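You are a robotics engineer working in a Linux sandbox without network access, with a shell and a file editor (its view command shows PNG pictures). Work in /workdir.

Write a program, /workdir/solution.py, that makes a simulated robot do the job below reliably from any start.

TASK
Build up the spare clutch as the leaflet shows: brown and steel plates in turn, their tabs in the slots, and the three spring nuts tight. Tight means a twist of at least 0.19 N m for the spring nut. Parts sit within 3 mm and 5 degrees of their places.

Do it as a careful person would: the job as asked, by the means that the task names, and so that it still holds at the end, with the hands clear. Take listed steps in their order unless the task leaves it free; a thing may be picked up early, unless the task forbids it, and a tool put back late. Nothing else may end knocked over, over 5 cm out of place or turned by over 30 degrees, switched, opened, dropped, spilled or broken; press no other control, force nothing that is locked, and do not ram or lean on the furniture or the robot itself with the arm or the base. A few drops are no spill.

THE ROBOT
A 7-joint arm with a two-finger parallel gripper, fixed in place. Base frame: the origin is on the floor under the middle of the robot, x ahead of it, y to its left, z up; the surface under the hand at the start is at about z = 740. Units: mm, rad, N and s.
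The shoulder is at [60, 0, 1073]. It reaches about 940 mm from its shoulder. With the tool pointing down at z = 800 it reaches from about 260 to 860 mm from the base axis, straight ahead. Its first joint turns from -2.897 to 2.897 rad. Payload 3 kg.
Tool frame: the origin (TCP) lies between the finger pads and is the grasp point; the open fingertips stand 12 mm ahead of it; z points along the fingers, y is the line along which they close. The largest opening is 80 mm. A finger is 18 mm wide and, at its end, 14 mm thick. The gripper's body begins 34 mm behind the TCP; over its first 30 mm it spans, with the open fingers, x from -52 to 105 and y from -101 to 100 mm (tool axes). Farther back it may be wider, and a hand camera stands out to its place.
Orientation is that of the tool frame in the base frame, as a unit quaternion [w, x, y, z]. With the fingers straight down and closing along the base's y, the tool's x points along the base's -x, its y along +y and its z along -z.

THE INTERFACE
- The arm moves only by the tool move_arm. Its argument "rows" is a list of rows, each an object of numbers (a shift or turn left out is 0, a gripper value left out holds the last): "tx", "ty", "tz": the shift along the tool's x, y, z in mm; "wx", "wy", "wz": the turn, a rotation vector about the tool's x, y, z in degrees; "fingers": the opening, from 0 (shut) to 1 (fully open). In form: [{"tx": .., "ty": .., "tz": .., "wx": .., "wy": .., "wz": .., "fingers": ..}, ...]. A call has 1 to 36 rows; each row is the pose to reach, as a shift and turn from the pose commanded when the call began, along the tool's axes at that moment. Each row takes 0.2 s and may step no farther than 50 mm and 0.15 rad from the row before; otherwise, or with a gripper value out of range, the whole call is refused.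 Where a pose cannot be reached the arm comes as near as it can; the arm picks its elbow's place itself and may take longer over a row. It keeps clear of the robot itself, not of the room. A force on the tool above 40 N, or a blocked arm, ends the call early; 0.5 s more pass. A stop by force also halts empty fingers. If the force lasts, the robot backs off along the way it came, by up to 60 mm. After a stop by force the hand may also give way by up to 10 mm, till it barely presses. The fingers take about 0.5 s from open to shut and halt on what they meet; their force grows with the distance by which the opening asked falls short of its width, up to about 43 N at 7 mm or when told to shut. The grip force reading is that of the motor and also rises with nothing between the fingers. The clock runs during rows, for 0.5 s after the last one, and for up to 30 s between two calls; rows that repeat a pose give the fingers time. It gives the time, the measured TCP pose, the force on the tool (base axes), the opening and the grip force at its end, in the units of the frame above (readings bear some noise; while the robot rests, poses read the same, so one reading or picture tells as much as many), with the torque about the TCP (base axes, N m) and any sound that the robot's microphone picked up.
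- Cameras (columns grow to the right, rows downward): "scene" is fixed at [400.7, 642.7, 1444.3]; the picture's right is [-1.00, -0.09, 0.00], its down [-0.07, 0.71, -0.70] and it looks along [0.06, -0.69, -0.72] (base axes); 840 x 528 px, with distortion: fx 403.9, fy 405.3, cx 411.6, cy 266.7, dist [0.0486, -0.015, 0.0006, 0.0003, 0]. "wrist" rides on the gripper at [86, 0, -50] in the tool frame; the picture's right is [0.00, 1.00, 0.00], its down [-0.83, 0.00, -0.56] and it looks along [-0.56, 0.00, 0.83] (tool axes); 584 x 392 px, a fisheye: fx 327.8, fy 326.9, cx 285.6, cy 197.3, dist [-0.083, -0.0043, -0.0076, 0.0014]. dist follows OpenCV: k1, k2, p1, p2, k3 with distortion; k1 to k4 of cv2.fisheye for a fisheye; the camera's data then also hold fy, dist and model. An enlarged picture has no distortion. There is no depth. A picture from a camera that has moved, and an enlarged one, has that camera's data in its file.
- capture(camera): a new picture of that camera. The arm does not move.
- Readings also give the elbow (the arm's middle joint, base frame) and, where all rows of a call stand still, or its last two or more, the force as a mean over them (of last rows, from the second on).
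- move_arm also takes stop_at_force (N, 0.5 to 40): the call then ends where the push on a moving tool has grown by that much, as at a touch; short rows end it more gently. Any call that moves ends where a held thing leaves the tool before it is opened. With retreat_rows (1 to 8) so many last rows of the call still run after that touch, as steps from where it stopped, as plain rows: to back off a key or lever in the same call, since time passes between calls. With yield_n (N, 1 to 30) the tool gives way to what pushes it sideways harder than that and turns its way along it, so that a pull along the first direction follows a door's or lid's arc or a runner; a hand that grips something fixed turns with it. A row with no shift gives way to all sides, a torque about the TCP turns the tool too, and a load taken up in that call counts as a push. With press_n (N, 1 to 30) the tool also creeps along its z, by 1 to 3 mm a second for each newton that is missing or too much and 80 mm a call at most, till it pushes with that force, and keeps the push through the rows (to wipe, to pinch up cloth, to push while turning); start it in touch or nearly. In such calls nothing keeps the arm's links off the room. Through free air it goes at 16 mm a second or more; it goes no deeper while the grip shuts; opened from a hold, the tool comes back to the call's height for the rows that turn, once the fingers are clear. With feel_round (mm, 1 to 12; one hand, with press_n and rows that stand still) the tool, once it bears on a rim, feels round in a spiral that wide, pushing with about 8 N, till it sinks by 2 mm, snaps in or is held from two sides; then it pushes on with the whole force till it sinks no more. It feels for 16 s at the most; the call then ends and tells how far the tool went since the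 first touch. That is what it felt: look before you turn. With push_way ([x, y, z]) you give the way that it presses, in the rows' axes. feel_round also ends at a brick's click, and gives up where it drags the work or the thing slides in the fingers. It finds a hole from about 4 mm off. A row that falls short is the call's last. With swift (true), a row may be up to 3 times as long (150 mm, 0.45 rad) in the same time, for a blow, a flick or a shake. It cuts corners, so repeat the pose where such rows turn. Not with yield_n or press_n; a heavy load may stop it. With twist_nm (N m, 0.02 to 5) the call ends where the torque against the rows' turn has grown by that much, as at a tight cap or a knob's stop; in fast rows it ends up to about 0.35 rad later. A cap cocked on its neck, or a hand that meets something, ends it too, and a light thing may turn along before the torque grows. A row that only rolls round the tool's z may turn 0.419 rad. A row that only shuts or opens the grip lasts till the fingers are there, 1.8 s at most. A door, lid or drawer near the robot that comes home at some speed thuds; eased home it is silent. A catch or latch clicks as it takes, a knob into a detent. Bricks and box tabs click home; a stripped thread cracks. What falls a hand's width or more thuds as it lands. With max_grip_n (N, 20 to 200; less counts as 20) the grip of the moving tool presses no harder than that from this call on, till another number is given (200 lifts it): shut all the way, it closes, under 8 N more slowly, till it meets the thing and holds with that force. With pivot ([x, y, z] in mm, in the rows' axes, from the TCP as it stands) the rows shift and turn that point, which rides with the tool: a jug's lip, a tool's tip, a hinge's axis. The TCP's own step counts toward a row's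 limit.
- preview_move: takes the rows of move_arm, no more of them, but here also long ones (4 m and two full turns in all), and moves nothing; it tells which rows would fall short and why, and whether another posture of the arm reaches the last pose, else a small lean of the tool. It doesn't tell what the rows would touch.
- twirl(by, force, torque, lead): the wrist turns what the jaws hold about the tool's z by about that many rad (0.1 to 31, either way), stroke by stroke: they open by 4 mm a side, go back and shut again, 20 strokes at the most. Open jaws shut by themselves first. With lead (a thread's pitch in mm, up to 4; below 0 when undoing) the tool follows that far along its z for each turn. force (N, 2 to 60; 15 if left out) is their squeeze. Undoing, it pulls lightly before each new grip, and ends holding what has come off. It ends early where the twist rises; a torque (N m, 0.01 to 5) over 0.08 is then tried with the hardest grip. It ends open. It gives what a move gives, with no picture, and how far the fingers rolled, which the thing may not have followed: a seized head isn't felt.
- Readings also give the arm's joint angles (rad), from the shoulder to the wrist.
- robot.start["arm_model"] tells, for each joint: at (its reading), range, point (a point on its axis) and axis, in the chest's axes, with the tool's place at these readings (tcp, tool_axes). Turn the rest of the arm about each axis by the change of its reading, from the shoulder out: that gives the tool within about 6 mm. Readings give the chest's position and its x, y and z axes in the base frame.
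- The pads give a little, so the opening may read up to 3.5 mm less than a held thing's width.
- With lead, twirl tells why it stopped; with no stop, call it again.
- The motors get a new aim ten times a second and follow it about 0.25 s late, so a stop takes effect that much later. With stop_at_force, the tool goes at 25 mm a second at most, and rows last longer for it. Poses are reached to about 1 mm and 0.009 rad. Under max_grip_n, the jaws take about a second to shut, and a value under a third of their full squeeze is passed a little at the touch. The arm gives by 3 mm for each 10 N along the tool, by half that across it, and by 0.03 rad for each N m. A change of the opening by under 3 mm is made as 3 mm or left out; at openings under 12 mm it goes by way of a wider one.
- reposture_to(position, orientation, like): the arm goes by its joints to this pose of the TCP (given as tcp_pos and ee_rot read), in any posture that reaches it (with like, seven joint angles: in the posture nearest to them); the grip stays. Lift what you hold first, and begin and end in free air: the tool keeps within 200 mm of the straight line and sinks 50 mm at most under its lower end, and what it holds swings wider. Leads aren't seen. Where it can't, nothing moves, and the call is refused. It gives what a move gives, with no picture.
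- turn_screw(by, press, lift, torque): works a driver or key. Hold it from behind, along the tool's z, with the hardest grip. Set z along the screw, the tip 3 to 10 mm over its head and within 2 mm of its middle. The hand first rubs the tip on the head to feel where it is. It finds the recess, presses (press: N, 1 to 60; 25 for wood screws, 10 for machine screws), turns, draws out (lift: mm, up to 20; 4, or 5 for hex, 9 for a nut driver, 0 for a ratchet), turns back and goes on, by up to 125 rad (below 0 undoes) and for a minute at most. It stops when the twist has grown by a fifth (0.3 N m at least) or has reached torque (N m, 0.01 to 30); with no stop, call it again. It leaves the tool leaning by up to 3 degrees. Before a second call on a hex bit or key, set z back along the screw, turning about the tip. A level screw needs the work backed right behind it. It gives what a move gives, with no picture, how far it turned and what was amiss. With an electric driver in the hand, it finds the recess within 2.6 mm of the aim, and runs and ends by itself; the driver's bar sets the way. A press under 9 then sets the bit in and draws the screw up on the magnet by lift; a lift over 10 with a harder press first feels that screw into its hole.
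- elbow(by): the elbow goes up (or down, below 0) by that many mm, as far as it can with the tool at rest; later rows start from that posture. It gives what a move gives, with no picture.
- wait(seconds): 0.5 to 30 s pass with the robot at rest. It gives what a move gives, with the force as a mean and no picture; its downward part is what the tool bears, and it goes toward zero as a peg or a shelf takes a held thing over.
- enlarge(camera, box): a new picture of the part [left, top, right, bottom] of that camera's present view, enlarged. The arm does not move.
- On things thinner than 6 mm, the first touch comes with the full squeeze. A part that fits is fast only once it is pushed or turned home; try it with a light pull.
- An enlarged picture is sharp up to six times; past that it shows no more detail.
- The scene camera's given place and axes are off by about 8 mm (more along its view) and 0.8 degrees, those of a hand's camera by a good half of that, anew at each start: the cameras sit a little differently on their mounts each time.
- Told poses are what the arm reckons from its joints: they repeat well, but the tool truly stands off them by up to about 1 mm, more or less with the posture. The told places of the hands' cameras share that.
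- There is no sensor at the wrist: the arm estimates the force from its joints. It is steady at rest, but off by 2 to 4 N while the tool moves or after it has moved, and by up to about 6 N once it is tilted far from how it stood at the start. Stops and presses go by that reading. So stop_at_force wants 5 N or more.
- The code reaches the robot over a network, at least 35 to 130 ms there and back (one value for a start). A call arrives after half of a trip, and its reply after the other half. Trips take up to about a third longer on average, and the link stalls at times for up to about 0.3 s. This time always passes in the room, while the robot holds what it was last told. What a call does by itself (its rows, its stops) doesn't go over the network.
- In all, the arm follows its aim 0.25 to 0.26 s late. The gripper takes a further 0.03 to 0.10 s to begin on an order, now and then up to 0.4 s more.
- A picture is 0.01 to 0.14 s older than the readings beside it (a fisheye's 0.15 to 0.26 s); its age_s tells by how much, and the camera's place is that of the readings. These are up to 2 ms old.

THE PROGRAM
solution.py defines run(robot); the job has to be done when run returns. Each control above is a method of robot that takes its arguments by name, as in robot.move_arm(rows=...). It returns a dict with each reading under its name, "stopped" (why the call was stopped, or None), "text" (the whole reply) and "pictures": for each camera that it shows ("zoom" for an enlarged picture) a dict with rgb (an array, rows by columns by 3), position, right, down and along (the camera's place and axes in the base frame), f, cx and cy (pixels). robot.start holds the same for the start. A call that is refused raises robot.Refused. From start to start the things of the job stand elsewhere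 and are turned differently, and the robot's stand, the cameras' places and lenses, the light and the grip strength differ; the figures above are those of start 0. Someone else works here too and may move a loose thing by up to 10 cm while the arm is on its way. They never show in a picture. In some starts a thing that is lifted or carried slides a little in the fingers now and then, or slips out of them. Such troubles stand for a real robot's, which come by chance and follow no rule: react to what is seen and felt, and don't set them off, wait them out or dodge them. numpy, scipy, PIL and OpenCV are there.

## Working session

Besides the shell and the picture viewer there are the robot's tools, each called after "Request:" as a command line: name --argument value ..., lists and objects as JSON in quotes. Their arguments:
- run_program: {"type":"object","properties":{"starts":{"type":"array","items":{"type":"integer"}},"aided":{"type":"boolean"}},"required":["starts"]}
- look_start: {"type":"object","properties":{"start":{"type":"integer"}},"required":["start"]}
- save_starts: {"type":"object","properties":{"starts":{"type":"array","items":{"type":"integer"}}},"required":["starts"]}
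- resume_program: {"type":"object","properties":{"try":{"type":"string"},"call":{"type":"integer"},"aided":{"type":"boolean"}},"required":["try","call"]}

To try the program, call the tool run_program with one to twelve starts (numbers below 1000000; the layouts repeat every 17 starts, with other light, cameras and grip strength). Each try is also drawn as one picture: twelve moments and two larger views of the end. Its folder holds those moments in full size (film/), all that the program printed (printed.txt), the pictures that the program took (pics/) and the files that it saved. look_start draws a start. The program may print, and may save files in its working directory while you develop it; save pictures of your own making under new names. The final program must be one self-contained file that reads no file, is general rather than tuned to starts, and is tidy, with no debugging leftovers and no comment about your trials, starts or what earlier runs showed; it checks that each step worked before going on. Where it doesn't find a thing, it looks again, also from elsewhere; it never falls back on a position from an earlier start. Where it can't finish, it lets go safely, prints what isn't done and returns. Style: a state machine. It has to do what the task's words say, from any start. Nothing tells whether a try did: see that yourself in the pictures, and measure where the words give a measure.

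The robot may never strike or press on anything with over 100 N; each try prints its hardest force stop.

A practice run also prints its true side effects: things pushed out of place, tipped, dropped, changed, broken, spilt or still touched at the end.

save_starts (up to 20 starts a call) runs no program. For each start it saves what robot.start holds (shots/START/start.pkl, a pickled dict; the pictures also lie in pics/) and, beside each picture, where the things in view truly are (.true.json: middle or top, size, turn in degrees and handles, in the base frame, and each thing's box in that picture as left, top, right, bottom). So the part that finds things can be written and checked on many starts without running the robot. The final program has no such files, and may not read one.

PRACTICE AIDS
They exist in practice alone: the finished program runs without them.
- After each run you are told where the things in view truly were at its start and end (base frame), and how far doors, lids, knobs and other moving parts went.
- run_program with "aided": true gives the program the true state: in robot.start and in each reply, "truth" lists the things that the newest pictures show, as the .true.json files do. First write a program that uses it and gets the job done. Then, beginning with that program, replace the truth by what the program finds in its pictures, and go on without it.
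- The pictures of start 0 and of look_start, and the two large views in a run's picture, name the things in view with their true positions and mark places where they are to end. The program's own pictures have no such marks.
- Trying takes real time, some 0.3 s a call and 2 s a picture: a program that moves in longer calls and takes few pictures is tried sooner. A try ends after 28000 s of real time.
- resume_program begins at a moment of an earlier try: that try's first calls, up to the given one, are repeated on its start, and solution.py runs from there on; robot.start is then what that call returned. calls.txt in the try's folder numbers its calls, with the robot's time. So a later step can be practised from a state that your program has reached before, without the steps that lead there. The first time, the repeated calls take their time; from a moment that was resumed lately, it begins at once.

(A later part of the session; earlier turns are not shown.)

View /workdir/tmp/m.png

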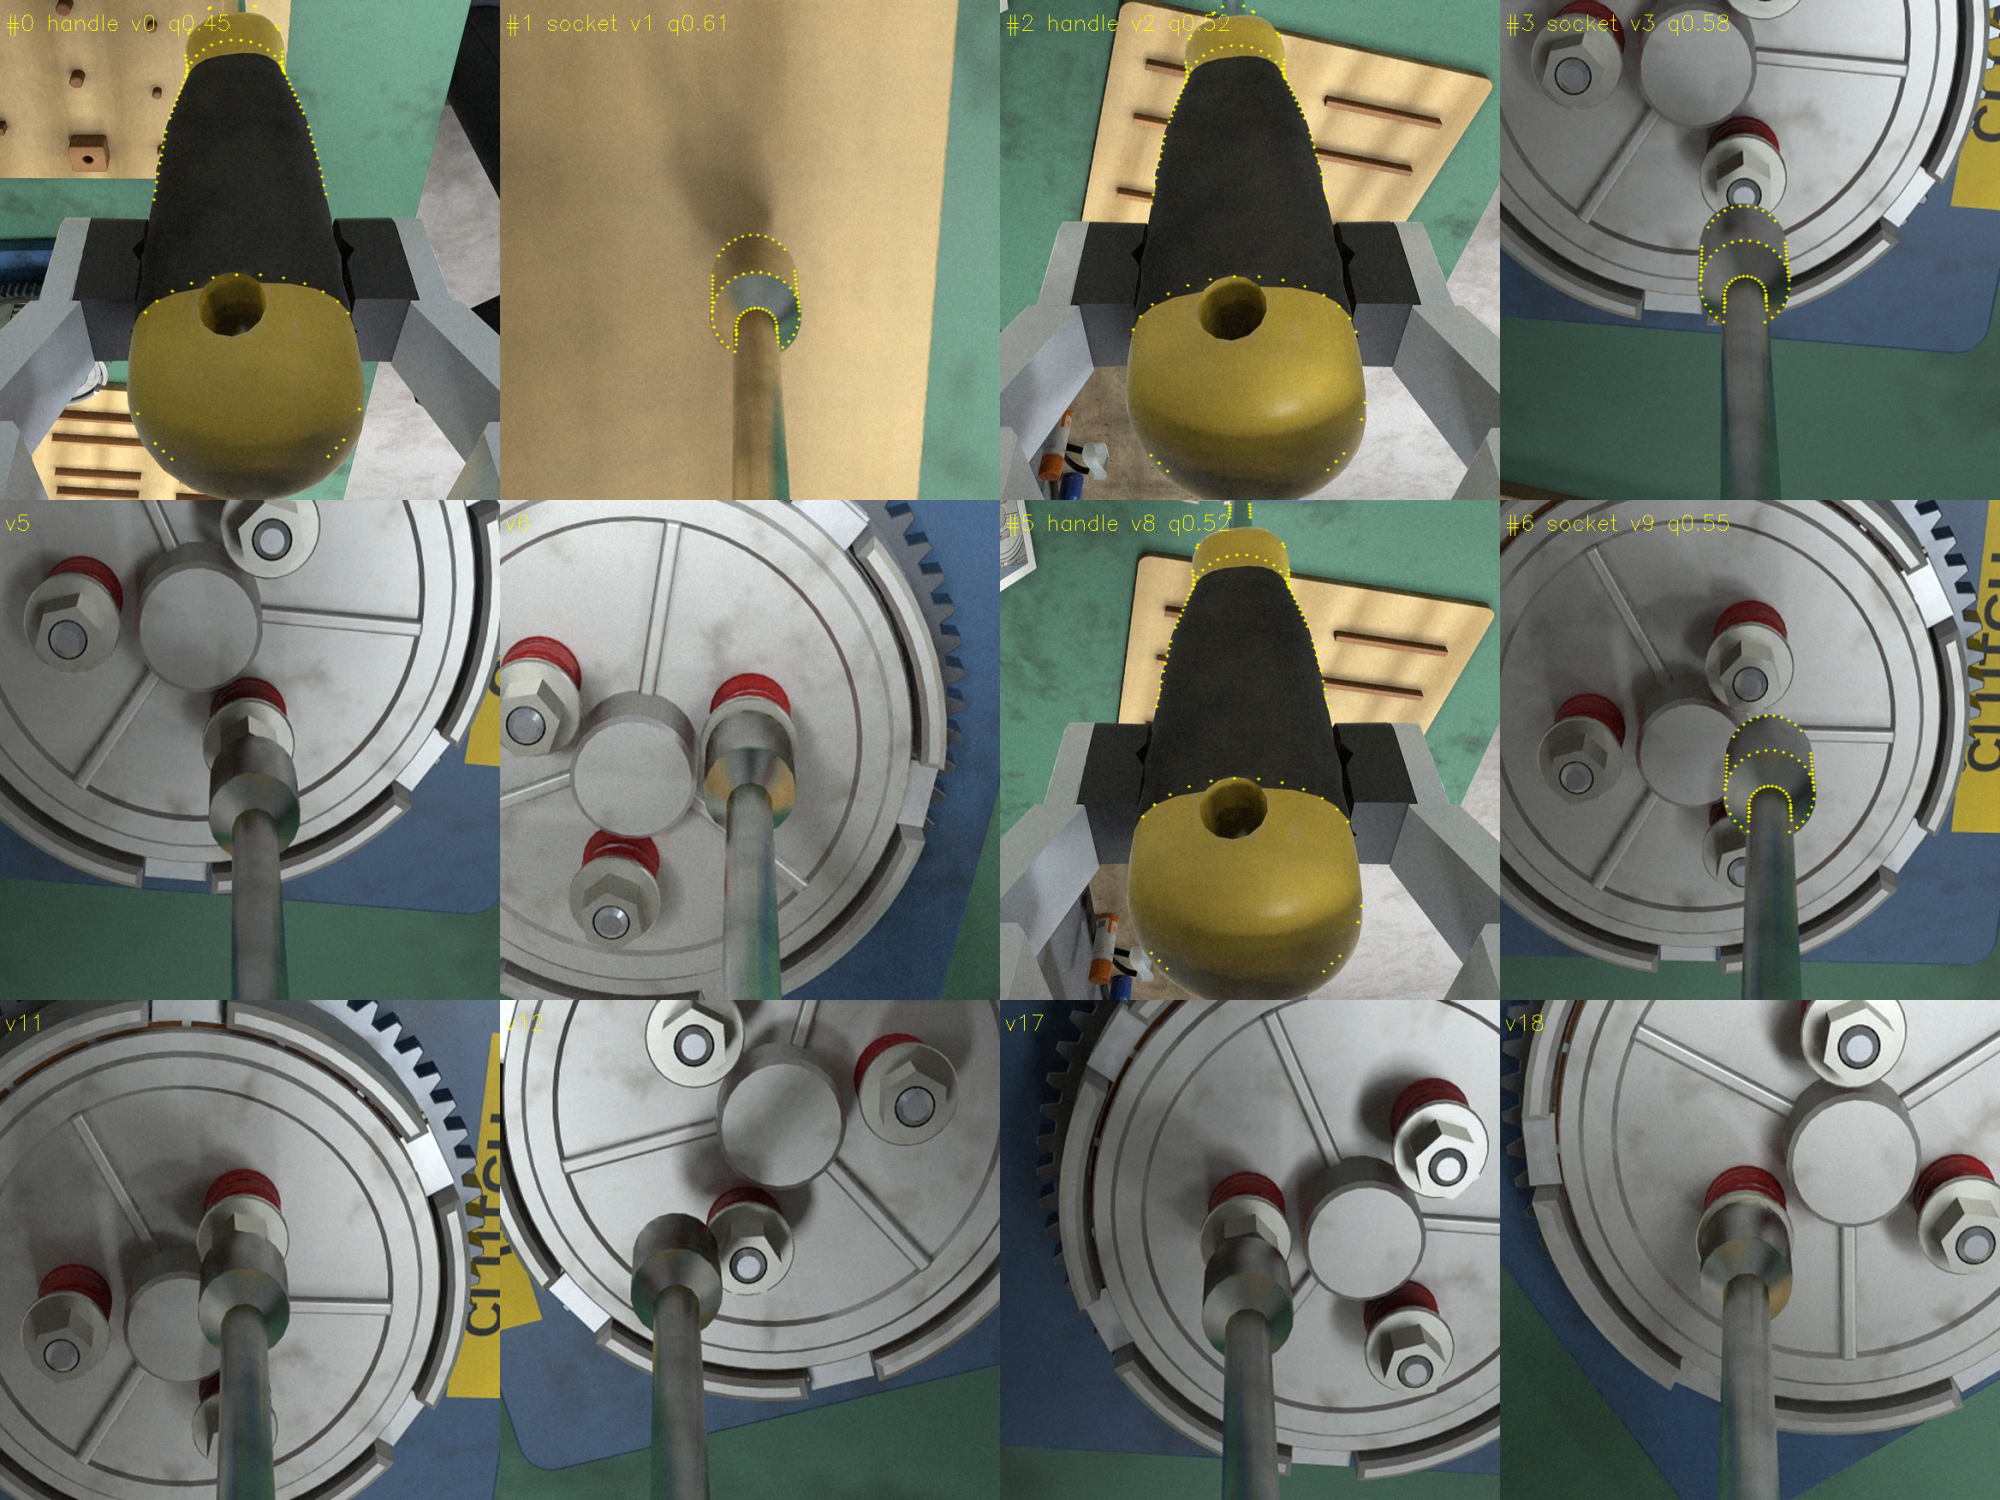

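```bash
cd /workdir; ls; wc -l src/*; cat mk.py build.py ed.py
```

```text
ba.py
build.py
dev.py
ed.py
exp
fitdev.py
geo.py
lib_dev.py
mk.py
mont.py
parts_dev.py
pfit.py
pics
runs
shots
show.py
solution.py
src
start0
summ.py
t1.py
t10.py
t11.py
t12.py
t13.py
t14.py
t15.py
t16.py
t17.py
t18.py
t2.py
t3.py
t4.py
t5.py
t6.py
t7.py
t8.py
t9.py
tmp
truth.py
    96 src/10_geometry.py
   136 src/20_arm.py
   361 src/30_shapes.py
   281 src/40_vision.py
    47 src/45_calib.py
   100 src/50_layout.py
    85 src/52_parts.py
   105 src/55_terrain.py
    64 src/57_find.py
    89 src/60_bench.py
   145 src/65_setup.py
   244 src/70_plan.py
   244 src/80_hands.py
    77 src/85_nuts.py
   226 src/90_job.py
    62 src/95_dev.py
  2362 total
# python3 mk.py [RUN STATE [to]] [+extra.py] : dev build, resuming at a logged state
import sys,pickle,base64,glob,build
a=[x for x in sys.argv[1:] if x[0]!='+']; src=build.source()
if a:
    d=sorted(glob.glob(f'runs/{a[0]}*'))[-1]; L=pickle.load(open(d+'/log.pkl','rb')); st=L['states'][int(a[1])]
    src+='import base64\nRESUME = pickle.loads(base64.b64decode(%r))\n'%base64.b64encode(pickle.dumps(dict(state=st,start=L['start'],to=a[2] if len(a)>2 else None))).decode()
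    print('resume',d.split('/')[-1],'call',st['call'],st['state'])
for x in sys.argv[1:]:
    if x[0]=='+': src+='\n'+open(x[1:]).read()
open('solution.py','w').write(src); compile(src,'solution.py','exec'); print(src.count('\n'),'lines')
import sys,glob,re
def source(upto='99'):
    return ''.join(open(f).read() for f in sorted(glob.glob('/workdir/src/*.py')) if f.split('/')[-1][:2]<=upto)
def load(upto='99'):
    import types
    m=types.ModuleType('sol'); sys.modules['sol']=m; src=source(upto); open('/workdir/tmp/sol_src.py','w').write(src)
    exec(compile(src,'/workdir/tmp/sol_src.py','exec'),m.__dict__); return m
def final():
    src=''.join(l for l in source('94').splitlines(True) if not l.rstrip().endswith('# DEV'))
    return src.replace('        Job(robot).run()','    Job(robot).run()').rstrip()+'\n'
if __name__=='__main__':
    if sys.argv[1:]==['final']: src=final()
    else:
        src=source(sys.argv[1] if len(sys.argv)>1 else '99')
        for f in sys.argv[2:]: src+='\n\n'+open(f).read()
    open('/workdir/solution.py','w').write(src); compile(src,'solution.py','exec'); print(len(src.split('\n')),'lines')
def sub(f,a,b,n=1):
    p='/workdir/src/'+f; s=open(p).read(); assert s.count(a)>=1,(f,a); assert n!=1 or s.count(a)==1,(f,a,s.count(a)); open(p,'w').write(s.replace(a,b))
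def swap(f,start,end,new):
    p='/workdir/src/'+f; s=open(p).read(); a=s.index(start); b=s.index(end,a+1) if end else len(s); open(p,'w').write(s[:a]+new+s[b:])
```

```bash
cd /workdir; cat src/10_geometry.py src/20_arm.py src/30_shapes.py
```

```text
import collections
import contextlib
import functools
import itertools
import math

import cv2
import numpy as np
from scipy import ndimage, optimize, spatial
from scipy.spatial.transform import Rotation

# ----------------------------------------------------------------------------------------------
# Geometry. Poses are 4 x 4 matrices, lengths are in mm, angles in degrees.
# ----------------------------------------------------------------------------------------------

UP = np.array([0.0, 0.0, 1.0])


def pose(position=(0, 0, 0), rotation=None):
    result = np.eye(4)
    result[:3, 3] = position
    if rotation is not None:
        result[:3, :3] = rotation
    return result


def turn(x=0.0, y=0.0, z=0.0):
    """The rotation matrix of a rotation vector."""
    return cv2.Rodrigues(np.radians([x, y, z]).astype(float))[0]


def turn_vector(rotation):
    return Rotation.from_matrix(rotation[:3, :3]).as_rotvec(degrees=True)


def turn_onto(source, target):
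    """The smallest rotation that takes one direction to another."""
    axis = np.cross(source, target)
    size = np.linalg.norm(axis)
    return turn(*(axis / size * angle_between(source, target))) if size > 1e-9 else np.eye(3)


def inverse(frame):
    return pose(-frame[:3, :3].T @ frame[:3, 3], frame[:3, :3].T)


def apply(frame, points):
    return np.asarray(points, float) @ frame[:3, :3].T + frame[:3, 3]


def shifted(frame, shift):
    return pose(frame[:3, 3] + shift, frame[:3, :3])


def raised(frame, height):
    return shifted(frame, height * UP)


def unit(vector):
    return np.asarray(vector, float) / (np.linalg.norm(vector, axis=-1, keepdims=True) + 1e-12)


def angle_between(a, b):
    return math.degrees(math.atan2(np.linalg.norm(np.cross(a, b)), np.dot(a, b)))


def heading(vector):
    return math.degrees(math.atan2(vector[1], vector[0]))


def polar(radius, angle, z=0.0):
    return np.array([radius * math.cos(math.radians(angle)), radius * math.sin(math.radians(angle)), z])


def wrap(angle, period=360.0):
    return (angle + period / 2) % period - period / 2


def tilt_of(frame):
    return angle_between(frame[:3, 2], UP)


def flat_distance(a, b):
    return math.hypot(a[0] - b[0], a[1] - b[1])


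def hand_rotation(yaw, pitch=0.0):
    """Fingers down, the camera looking along yaw. A positive pitch leans the hand away from the
    camera, so that the camera rises and looks down more steeply."""
    return turn(z=yaw) @ turn(y=pitch) @ np.diag([-1.0, 1.0, -1.0])


class Setback(Exception):
    """A step did not work out; the message says how."""


# ----------------------------------------------------------------------------------------------
# The arm
# ----------------------------------------------------------------------------------------------

FULL_GAP = 80.0
FINGERTIP = 12.0
MAX_ROWS = 36
YAW_MIDDLE = 45.0       # the middle of the last joint's range, as a yaw from the arm's own heading


class Kinematics:
    """Tells whether the arm reaches a pose with some room left in every joint."""

    MARGIN = np.array([0.15, 0.1, 0.3, 0.1, 0.3, 0.25, 0.1])
    STRETCHED_ELBOW = 0.62

    def __init__(self, start):
        model = start["arm_model"]
        chest = pose(start["chest position"])
        self.zero = np.array(model["at"])
        self.points = apply(chest, model["point"])
        self.axes = unit(model["axis"])
        self.tool = chest @ pose(model["tcp"], Rotation.from_matrix(np.array(model["tool_axes"]).T).as_matrix())
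        self.shoulder = self.points[1]
        self.low, self.high = np.array(model["range"]).T + [self.MARGIN, -self.MARGIN]
        self.low[3] = self.STRETCHED_ELBOW

    def forward(self, joints):
        frame = np.eye(4)
        axes, points = np.zeros((7, 3)), np.zeros((7, 3))
        for i in range(7):
            axes[i], points[i] = frame[:3, :3] @ self.axes[i], apply(frame, self.points[i])
            rotation = cv2.Rodrigues(self.axes[i] * (joints[i] - self.zero[i]))[0]
            frame = frame @ pose(self.points[i] - rotation @ self.points[i], rotation)
        return frame @ self.tool, axes, points

    def bearing(self, position):
        return heading(position - self.shoulder)

    def split(self, frame):
        """A tool pose's yaw, counted the way the last joint can turn, and its lean from that yaw."""
        lean = turn_onto(-UP, frame[:3, 2])
        middle = self.bearing(frame[:3, 3]) + YAW_MIDDLE
        return middle + wrap(heading(-(lean.T @ frame[:3, 0])) - middle), turn_vector(lean)

    def solve(self, frame):
        """The joint angles of an elbow-up posture at this pose, or None."""
        bearing = self.bearing(frame[:3, 3])
        yaw, lean = self.split(frame)
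        joints = np.array([math.radians(bearing), 0.3, 0.0, 2.1, 0.0, 0.75, math.radians(bearing - yaw)])
        stiffness = np.array([1.0, 1.0, 0.3, 1.0, 1.0, 1.0, 1.0])
        for share in [0.0, 0.25, 0.5, 0.75] + [1.0] * 16:
            now, axes, points = self.forward(joints)
            rotation = turn(*(share * lean)) @ hand_rotation(yaw)
            error = np.r_[(frame[:3, 3] - now[:3, 3]) / 300, cv2.Rodrigues(rotation @ now[:3, :3].T)[0].ravel()]
            if share == 1.0 and np.abs(error).max() < 1e-3:
                return joints
            jacobian = np.vstack([np.cross(axes, now[:3, 3] - points).T / 300, axes.T]) * stiffness
            step = stiffness * (jacobian.T @ np.linalg.solve(jacobian @ jacobian.T + 1e-4 * np.eye(6), error))
            joints = np.clip(joints + step * min(1.0, 0.5 / np.abs(step).max()), self.low, self.high)
        return None

    def reaches(self, *frames):
        return all(self.solve(frame) is not None for frame in frames)


class Arm:
    """Moves the tool to poses in the base frame and keeps the latest readings."""

    def __init__(self, robot):
        self.robot = robot
        self.kinematics = Kinematics(robot.start)
        self.read(robot.start)

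    def read(self, reply):
        w, x, y, z = reply["ee_rot"]
        self.reply = reply
        self.pose = pose(reply["tcp_pos"], Rotation.from_quat([x, y, z, w]).as_matrix())
        self.position = self.pose[:3, 3]
        self.gap = reply["finger_gap"]
        self.force = np.array(reply.get("mean force", reply["force"]))
        return reply

    def send(self, frames, gap=None, **options):
        """Runs through the poses. Tells whether it came to the last one without a stop."""
        origin = self.pose
        for first in range(0, len(frames), MAX_ROWS):
            chunk = frames[first:first + MAX_ROWS]
            rows = []
            for frame in chunk:
                relative = inverse(origin) @ frame
                values = np.round(np.r_[relative[:3, 3], turn_vector(relative)], 3).tolist()
                rows.append(dict(zip(("tx", "ty", "tz", "wx", "wy", "wz"), values)))
                if gap is not None:
                    rows[-1]["fingers"] = float(np.clip(gap / FULL_GAP, 0.0, 1.0))
            reply = self.read(self.robot.move_arm(rows=rows, **options))
            if reply["stopped"] or "out of reach" in reply["text"]:
                return False
            origin = chunk[-1]
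        return True

    def path(self, start, goal, stride=40.0, swing=7.5):
        """Poses along a straight line that sets out and arrives gently."""
        (yaw_0, lean_0), (yaw_1, lean_1) = self.kinematics.split(start), self.kinematics.split(goal)
        shift = goal[:3, 3] - start[:3, 3]
        rows = max(np.linalg.norm(shift) / stride, (abs(yaw_1 - yaw_0) + np.linalg.norm(lean_1 - lean_0)) / swing)
        count = math.ceil(rows + 1.0)
        speeds = np.minimum(1.0, np.minimum(np.arange(count) + 0.5, count - np.arange(count) - 0.5))
        return [pose(start[:3, 3] + s * shift,
                     turn(*(lean_0 + s * (lean_1 - lean_0))) @ hand_rotation(yaw_0 + s * (yaw_1 - yaw_0)))
                for s in np.cumsum(speeds) / speeds.sum()]

    def run(self, frames, gap=None):
        """Runs through the poses and comes to rest; a stop on the way is a setback."""
        if not self.send(frames + frames[-1:] * 3, gap):
            raise Setback("the arm stopped on its way: %s" % (self.reply["stopped"] or "out of reach"))

    def go(self, goal, gap=None, stride=40.0):
        self.run(self.path(self.pose, goal, stride), gap)

    def feel(self, goal, force=6.0, stride=2.0):
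        """Creeps towards the goal. Tells whether it met something on the way."""
        return not self.send(self.path(self.pose, goal, stride, 2.0) + [goal], stop_at_force=force)

    def fingers(self, gap, **options):
        self.read(self.robot.move_arm(rows=[{"fingers": float(np.clip(gap / FULL_GAP, 0.0, 1.0))}] * 3, **options))

    def roll(self, angle, step, **options):
        """Turns the tool about its own axis, clockwise seen from behind. Tells whether it got there."""
        angles = np.linspace(0.0, angle, math.ceil(abs(angle) / step) + 1)[1:].tolist() + [angle]
        return not self.read(self.robot.move_arm(rows=[{"wz": value} for value in angles], **options))["stopped"]

    def wait(self, seconds=0.5):
        self.read(self.robot.wait(seconds=seconds))


# ----------------------------------------------------------------------------------------------
# The shapes of the things, as the edges that a camera sees of them
# ----------------------------------------------------------------------------------------------

SKIN_STEP = 0.65


def arc(radius, z, count, centre=(0, 0), first=0.0, last=360.0):
    """Edge samples: rows of a point and the edge's direction there."""
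    a = np.radians(first + (last - first) * (np.arange(count) + 0.5) / count)
    return np.c_[centre[0] + radius * np.cos(a), centre[1] + radius * np.sin(a), np.full(count, z),
                 -np.sin(a), np.cos(a), np.zeros(count)]


def line(start, end, count):
    start, end = np.array(start, float), np.array(end, float)
    share = (np.arange(count)[:, None] + 0.5) / count
    return np.c_[start + share * (end - start), np.tile(unit(end - start), (count, 1))]


def repeated(edges, times):
    edges = np.vstack(edges)
    rotations = [turn(z=360.0 * k / times) for k in range(times)]
    return np.vstack([np.c_[edges[:, :3] @ r.T, edges[:, 3:] @ r.T] for r in rotations])


def rectangle(x, y, half_x, half_y, z, spacing):
    corners = [(x - half_x, y - half_y, z), (x + half_x, y - half_y, z),
               (x + half_x, y + half_y, z), (x - half_x, y + half_y, z)]
    return np.vstack([line(a, b, max(1, round(math.dist(a, b) / spacing)))
                      for a, b in zip(corners, corners[1:] + corners[:1])])


def cylindrical(points):
    """Radius, angle from the nearest multiple of 60 degrees, and height."""
    x, y, z = np.moveaxis(points, -1, 0)
    return np.hypot(x, y), np.abs(wrap(np.degrees(np.arctan2(y, x)), 60.0)), z


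def slab(x, y, half_x, half_y, height, slope=0.0):
    """Points that cover a rectangle, level or rising along x."""
    u, v = np.mgrid[-half_x:half_x + 0.1:SKIN_STEP, -half_y:half_y + 0.1:SKIN_STEP].reshape(2, -1)
    return np.c_[x + u, y + v, height + slope * u]


class Shape:
    """Sharp edges, upright tubes (x, y, radius, bottom, top) whose outline depends on the viewer,
    a test for points within the body, by which hidden edges are left out, and further top faces."""

    def __init__(self, name, edges, inside=None, tubes=(), tops=(), depth=70.0):
        self.name, self.edges, self.inside, self.tubes, self.tops = name, np.vstack(edges), inside, tubes, tops
        self.radius = np.linalg.norm(self.edges[:, :3], axis=1).max()
        self.steps = np.r_[np.arange(0.8, 6.0, 0.6), np.arange(6.0, depth, 1.5)]

    def skin(self):
        """Points all over the surface."""
        points = list(self.tops)
        if self.inside is not None:
            span = min(self.radius + 1, 68.0)
            across = np.arange(-span, span, SKIN_STEP, dtype=np.float32)
            heights = np.arange(max(self.edges[:, 2].min(), -10) - 2.45, self.edges[:, 2].max() + 2, SKIN_STEP,
                                dtype=np.float32)
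            cells = np.stack(np.meshgrid(across, across, heights), axis=-1)
            solid = self.inside(cells)
            points.append(cells[solid & ~ndimage.binary_erosion(solid)])
        return np.vstack(points)

    def bounds(self):
        return self.skin.min(axis=0) - SKIN_STEP, self.skin.max(axis=0) + SKIN_STEP

    def tones(self, view):
        """The image in which to look for the edges."""
        return view.tones

    def outlines(self, eye):
        edges = [self.edges]
        for x, y, radius, bottom, top in self.tubes:
            towards = eye - (x, y, 0)
            side = math.degrees(math.acos(min(1.0, radius / max(math.hypot(*towards[:2]), 1e-6))))
            for angle in (heading(towards) - side, heading(towards) + side):
                foot = polar(radius, angle) + (x, y, 0)
                edges.append(line(foot + bottom * UP, foot + top * UP, 8))
        return np.vstack(edges)

    def seen_from(self, eye):
        edges = self.outlines(eye)
        if self.inside is None:
            return edges
        rays = edges[:, None, :3] + unit(eye - edges[:, :3])[:, None] * self.steps[:, None]
        return edges[~self.inside(rays).any(axis=1)]


class Coil(Shape):
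    """A spring, whose `edges` are the middle lines of its end turns. Only its red outline counts."""

    def tones(self, view):
        return view.redness

    def seen_from(self, eye):
        edges = self.outlines(eye)
        turns, sides = edges[:len(self.edges)], edges[len(self.edges):]
        across = unit(np.cross(turns[:, 3:], eye - turns[:, :3]))
        across *= np.sign((across[:, :2] * turns[:, :2]).sum(axis=1, keepdims=True))
        outer = across[:, 2] * turns[:, 2] > 0
        return np.vstack([sides, np.c_[turns[:, :3] + WIRE_RADIUS * across, turns[:, 3:]][outer]])


class Turned(Shape):
    """A body that is round about its z axis: pairs of a height and its radius there, and the heights
    at which an edge or a change of colour runs round it."""

    def __init__(self, name, profile, rings):
        self.heights, self.radii = np.array(profile, float).T
        super().__init__(name, [arc(self.radius_at(z), z, 32) for z in rings], self.holds, depth=120.0)
        self.radius = np.abs(self.heights).max()

    def radius_at(self, z):
        return np.interp(z, self.heights, self.radii, 0.0, 0.0)

    def holds(self, points):
        return np.hypot(points[..., 0], points[..., 1]) < self.radius_at(points[..., 2]) - 0.15

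    def meridian(self, spacing):
        """Samples of the profile: rows of a height and a radius, and the direction in which it runs."""
        return np.vstack([line((z0, r0, 0), (z1, r1, 0), math.ceil(math.hypot(z1 - z0, r1 - r0) / spacing))
                          for (z0, r0), (z1, r1) in itertools.pairwise(zip(self.heights, self.radii))])[:, [0, 1, 3, 4]]

    def skin(self):
        return np.vstack([arc(radius, z, math.ceil(2 * math.pi * radius / SKIN_STEP))[:, :3]
                          for z, radius, _, _ in self.meridian(SKIN_STEP)])

    def outlines(self, eye):
        z, radius, rise, spread = self.meridian(2.5).T
        cosine = (radius + spread / rise * (eye[2] - z)) / math.hypot(*eye[:2])
        edges = [self.edges]
        for side in (-1, 1):
            angle = math.radians(heading(eye)) + side * np.arccos(np.clip(cosine, -1, 1))
            x, y = np.cos(angle), np.sin(angle)
            edges.append(np.c_[radius * x, radius * y, z, spread * x, spread * y, rise][abs(cosine) < 0.9])
        return np.vstack(edges)


# The basket's frame: on its axis, on its floor; slots at multiples of 60 degrees from x, label at +y.
BASKET_FLOOR = 44.0                                     # above the table
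BASE_TOP, BASE_HALF = -33.0, 80.0
WALL = (52.9, 57.5, 19.0, 7.5)                          # inner radius, outer radius, height, half a slot
HUB = (31.5, 36.5, 12.0, 7.1)
BOSS_TOP, BOSS_RADIUS = 6.0, 10.6
STUD_ANGLES = (30.0, 150.0, 270.0)
STUDS = [polar(22.0, angle) for angle in STUD_ANGLES]
STUD_SHOULDER, STUD_TOP = 30.5, 46.0
CHAMFER = 1.3


def crown_edges(inner, outer, height, slot):
    rim = height - CHAMFER
    edges = [arc(radius, z, 12, first=end, last=60 - end) for radius, z, end in (
        (inner, rim, slot), (outer, rim, slot), (inner, 0, slot),
        (inner + CHAMFER, height, slot + 2), (outer - CHAMFER, height, slot + 2))]
    for angle in (slot, 60 - slot):
        edges += [line(polar(inner, angle, 0), polar(inner, angle, rim), 5),
                  line(polar(outer, angle, 0), polar(outer, angle, rim), 5),
                  line(polar(inner, angle, rim), polar(outer, angle, rim), 4),
                  line(polar(inner, angle, 0), polar(outer, angle, 0), 2)]
    return repeated(edges, 6)


def inside_basket(points):
    r, angle, z = cylindrical(points)
    inside = (z < -0.1) & (z > -22) & (r < np.where(z < -8, 67.0, 57.4))
    for inner, outer, height, slot in (WALL, HUB):
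        depth = np.minimum(np.minimum(r - inner, outer - r), np.radians(angle - slot) * r)
        inside |= (depth > 0.1) & (z > -1) & (z < height - 0.1) & (z < height - CHAMFER + depth - 0.1)
    inside |= (z > -1) & (z < BOSS_TOP - 0.1) & (r > 4.2) & (r < 9.1)
    for x, y, _ in STUDS:
        thickness = np.where(z < STUD_SHOULDER, 3.8, 2.8)
        inside |= (z > -1) & (z < STUD_TOP - 0.1) & (np.hypot(points[..., 0] - x, points[..., 1] - y) < thickness)
    return inside


BASKET = Shape(
    "basket",
    [crown_edges(*WALL), crown_edges(*HUB), arc(4.2, BOSS_TOP, 16), arc(3.1, BOSS_TOP - 1.1, 16),
     repeated([line(polar(BOSS_RADIUS, 0, z), polar(BOSS_RADIUS, 60, z), 5) for z in (0, BOSS_TOP)], 6),
     repeated([line((BASE_HALF, -68, BASE_TOP), (BASE_HALF, 68, BASE_TOP), 30)], 4)]
    + [arc(radius, z, 14, stud) for stud in STUDS for radius, z in ((2.0, STUD_TOP), (4.0, STUD_SHOULDER), (4.0, 0))],
    inside_basket,
    [(x, y, radius, bottom, top) for x, y, _ in STUDS
     for radius, bottom, top in ((4.0, 1, STUD_SHOULDER - 1), (3.0, STUD_SHOULDER + 3, STUD_TOP - 2))],
    [slab(0, 0, BASE_HALF, BASE_HALF, BASE_TOP)])

# The plates' frames: on the axis, on the underside; tabs at multiples of 60 degrees from x.
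RING_INNER, RING_OUTER = 37.5, 51.8
BROWN_THICKNESS, STEEL_THICKNESS = 3.0, 2.0


def inside_ring(thickness, tab_from, tab_to, half_width):
    def inside(points):
        r, angle, z = cylindrical(points)
        tab = (r > tab_from + 0.2) & (r < tab_to - 0.2) & (r * np.sin(np.radians(angle)) < half_width - 0.2) & (z < 1.95)
        return (tab | (r > RING_INNER + 0.1) & (r < RING_OUTER - 0.1)) & (z > 0.05) & (z < thickness - 0.05)
    return inside


def tab_edges(root, tip, half_width, z):
    return [line((tip, -half_width, z), (tip, half_width, z), 7)] + [
        line((root, y, z), (tip, y, z), 5) for y in (-half_width, half_width)]


BROWN = Shape(
    "brown plate",
    [arc(38.3, BROWN_THICKNESS, 72), arc(RING_INNER, 0.3, 60),
     repeated([arc(RING_OUTER, z, 12, first=8, last=52) for z in (0, BROWN_THICKNESS)], 6),
     repeated(tab_edges(52.3, 57.5, 6.5, 2.2), 6),
     repeated([line((39.5, y, BROWN_THICKNESS), (50.5, y, BROWN_THICKNESS), 4) for y in (-0.77, 0.77)], 18)],
    inside_ring(BROWN_THICKNESS, 51.0, 57.5, 6.5), depth=8.0)

STEEL = Shape(
    "steel plate",
    [arc(RING_OUTER, z, 84) for z in (0, STEEL_THICKNESS)]
    + [repeated([arc(RING_INNER, z, 10, first=7, last=53) for z in (0, STEEL_THICKNESS)]
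                + tab_edges(37.0, 32.45, 3.5, STEEL_THICKNESS), 6)],
    inside_ring(STEEL_THICKNESS, 32.45, 38.0, 3.5), depth=8.0)

# The pressure plate's frame: on the axis, on the underside; its holes lie where the basket's studs do.
COVER_RADIUS, COVER_THICKNESS, KNOB_RADIUS, KNOB_TOP = 51.6, 3.6, 11.5, 20.0


def inside_cover(points):
    r, _, z = cylindrical(points)
    inside = (r < COVER_RADIUS - 0.1) & (z > 0.1) & (z < COVER_THICKNESS - 0.3)
    for x, y, _ in STUDS:
        inside &= np.hypot(points[..., 0] - x, points[..., 1] - y) > 4.6
    return inside | (r < KNOB_RADIUS - 0.2) & (z > 0.1) & (z < KNOB_TOP - 0.2) & (r + z < KNOB_RADIUS + KNOB_TOP - 1.2)


COVER = Shape(
    "pressure plate",
    [arc(COVER_RADIUS, 0, 72), arc(COVER_RADIUS, 3.4, 72), arc(47.8, 4.9, 48), arc(42.1, 4.9, 48),
     arc(KNOB_RADIUS - 1, KNOB_TOP, 24), arc(KNOB_RADIUS, KNOB_TOP - 1, 24), arc(KNOB_RADIUS, COVER_THICKNESS, 24),
     repeated([line((x, 13, 4.9), (x, 41, 4.9), 8) for x in (-1.0, 1.0)], 3)]
    + [arc(4.5, z, 24, stud) for stud in STUDS for z in (0, COVER_THICKNESS)],
    inside_cover, [(0, 0, KNOB_RADIUS, 5, KNOB_TOP - 1)], depth=45.0)

# The small parts' frames: on the axis, z upwards as they are fitted.
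# The pusher's origin is the middle of its head, the spring's its middle, the nut's its underside.
HEAD_RADIUS, HEAD_HALF, STEM_RADIUS, STEM_END = 8.0, 4.6, 3.0, -10.4
SPRING_RADIUS, SPRING_BORE, SPRING_HALF, WIRE_RADIUS = 7.5, 5.1, 9.0, 1.4
FLANGE_RADIUS, FLANGE_TOP, HEX_RADIUS, HEX_FLATS, NUT_TOP, NUT_BORE = 8.5, 1.5, 5.8, 10.0, 11.0, 3.3


def inside_pusher(points):
    r, _, z = cylindrical(points)
    head = (r < HEAD_RADIUS - 0.1) & (abs(z) < HEAD_HALF - 0.1) & (r + abs(z) < HEAD_RADIUS + HEAD_HALF - 1.1)
    return head | (r < STEM_RADIUS - 0.1) & (z < 0) & (z > STEM_END + 0.5)


def inside_spring(points):
    r, _, z = cylindrical(points)
    return (r < SPRING_RADIUS - 0.3) & (r > SPRING_BORE + 0.3) & (abs(z) < SPRING_HALF - 0.2)


def inside_nut(points):
    r, angle, z = cylindrical(points)
    hexagon = r * np.cos(np.radians(30 - angle)) < HEX_FLATS / 2 - 0.1
    flange = (r < FLANGE_RADIUS - 0.1) & (z < FLANGE_TOP - 0.1)
    return (z > 0.1) & (z < NUT_TOP - 0.1) & (r > NUT_BORE + 0.1) & (hexagon | flange)


PUSHER = Shape(
    "pusher",
    [arc(radius, z, 28) for radius, z in ((HEAD_RADIUS - 1, HEAD_HALF), (HEAD_RADIUS, HEAD_HALF - 1),
                                          (HEAD_RADIUS, 0.5 - HEAD_HALF), (HEAD_RADIUS - 0.5, -HEAD_HALF))]
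    + [arc(STEM_RADIUS, -HEAD_HALF, 14), arc(STEM_RADIUS, STEM_END + 1, 14), arc(STEM_RADIUS - 1, STEM_END, 14)],
    inside_pusher, [(0, 0, HEAD_RADIUS, -3.5, 3), (0, 0, STEM_RADIUS, STEM_END + 1, -HEAD_HALF)], depth=20.0)

SPRING = Coil(
    "spring", [arc(SPRING_RADIUS - WIRE_RADIUS, side * (SPRING_HALF - WIRE_RADIUS), 48) for side in (-1, 1)],
    inside_spring, [(0, 0, SPRING_RADIUS - 0.3, WIRE_RADIUS - SPRING_HALF, SPRING_HALF - WIRE_RADIUS)])

NUT = Shape(
    "nut",
    [arc(FLANGE_RADIUS, 0, 32), arc(FLANGE_RADIUS, FLANGE_TOP, 32), arc(NUT_BORE, NUT_TOP, 18), arc(NUT_BORE, 0, 18),
     repeated([line(polar(HEX_RADIUS, 0, NUT_TOP), polar(HEX_RADIUS, 60, NUT_TOP), 6),
               line(polar(HEX_RADIUS, 0, FLANGE_TOP), polar(HEX_RADIUS, 60, FLANGE_TOP), 3),
               line(polar(HEX_RADIUS, 0, FLANGE_TOP), polar(HEX_RADIUS, 0, NUT_TOP), 6)], 6)],
    inside_nut, depth=20.0)

# The boards' frames: in the middle of the top face. Fittings are (x, y, half x, half y, height).
BOARD_HALF, BOARD_THICKNESS, RAIL_HEIGHT = 150.0, 9.0, 8.0
PLATE_SEATS = [(73, 73), (-73, -73), (-73, 73), (73, -73)]
SPRING_SEATS = [(75.5, 75), (-71.5, 75)]
PLATE_FITTINGS = [(x + side, y, 3, 49, RAIL_HEIGHT) for x, y in PLATE_SEATS for side in (-28, 28)]
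SPRING_FITTINGS = ([(x + side, y, 3, 49, RAIL_HEIGHT) for x, y in SPRING_SEATS for side in (-28, 28)]
                   + [(-119.5, -25, 11.5, 11.5, 12)] + [(x, -25, 4, 4, 8) for x in (-59, -9, 41)]
                   + [(x, -72, 2.8, 2.8, 6) for x in (-119, -71, -23)])


def board_shape(name, fittings):
    edges = [repeated([line((BOARD_HALF, -135, 0), (BOARD_HALF, 135, 0), 60)], 4)]
    edges += [rectangle(*fitting, 5.0) for fitting in fittings]
    return Shape(name, edges, tops=[slab(0, 0, BOARD_HALF, BOARD_HALF, 0)] + [slab(*fitting) for fitting in fittings])


PLATE_BOARD, SPRING_BOARD = board_shape("plate board", PLATE_FITTINGS), board_shape("spring board", SPRING_FITTINGS)

# The leaflet's frame: in the middle of its foot, x pointing backwards.
LEAFLET_SLOPE = 1.9
LEAFLET = Shape(
    "leaflet",
    [line((x, -205, x * LEAFLET_SLOPE), (x, 205, x * LEAFLET_SLOPE), count) for x, count in ((1, 120), (46, 60))]
    + [line((3, y, 3 * LEAFLET_SLOPE), (50, y, 50 * LEAFLET_SLOPE), count)
       for y, count in ((-210, 45), (-101, 15), (0, 15), (101, 15), (210, 45))],
    tops=[slab(68, 0, 70, 212, 70 * LEAFLET_SLOPE, LEAFLET_SLOPE), slab(166, 0, 28, 212, 266)])


# The nut driver's frame: in the middle of its axis, z pointing from the socket to the handle.
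DRIVER_HALF, HANDLE_RADIUS, SOCKET_MIDDLE = 115.2, 16.4, -100.0
SOCKET_PROFILE = [(-DRIVER_HALF, 0), (-115.1, 6.8), (-114.6, 7.2), (-94.2, 7.2), (-88.2, 3.3), (-80, 3.3)]
SOCKET_RINGS = [-114.9, -94.2, -88.2]
DRIVER = Turned(
    "nut driver",
    SOCKET_PROFILE + [(8.2, 3.3), (8.6, 7.5), (10.8, 11.2), (14, 12.6), (17.8, 13.2), (26.8, 12.1), (32.8, 12.2), (53.8, 15.5),
                      (65.8, 16.1), (85.8, HANDLE_RADIUS), (105.8, 16.3), (110, 14.6), (113.5, 10.5), (115, 5), (DRIVER_HALF, 0)],
    SOCKET_RINGS + [32.5, 99.5])
SOCKET = Turned("socket", np.subtract(SOCKET_PROFILE, (SOCKET_MIDDLE, 0)), np.subtract(SOCKET_RINGS, SOCKET_MIDDLE))


class Thing:
    """A shape at a pose."""

    def __init__(self, shape, frame):
        self.shape, self.frame = shape, frame

    @property
    def position(self):
        return self.frame[:3, 3]

    @property
    def axis(self):
        return self.frame[:3, 2]

    def skin(self, every=1):
        return apply(self.frame, self.shape.skin[::every])


def within(things):
    """A test for points that lie within any of these things."""
    def test(points):
        inside = np.zeros(points.shape[:-1], bool)
        for thing in things:
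            local = apply(inverse(thing.frame), points)
            near = ((local > thing.shape.bounds[0]) & (local < thing.shape.bounds[1])).all(axis=-1)
            inside[near] |= thing.shape.inside(local[near])
        return inside
    return test
```

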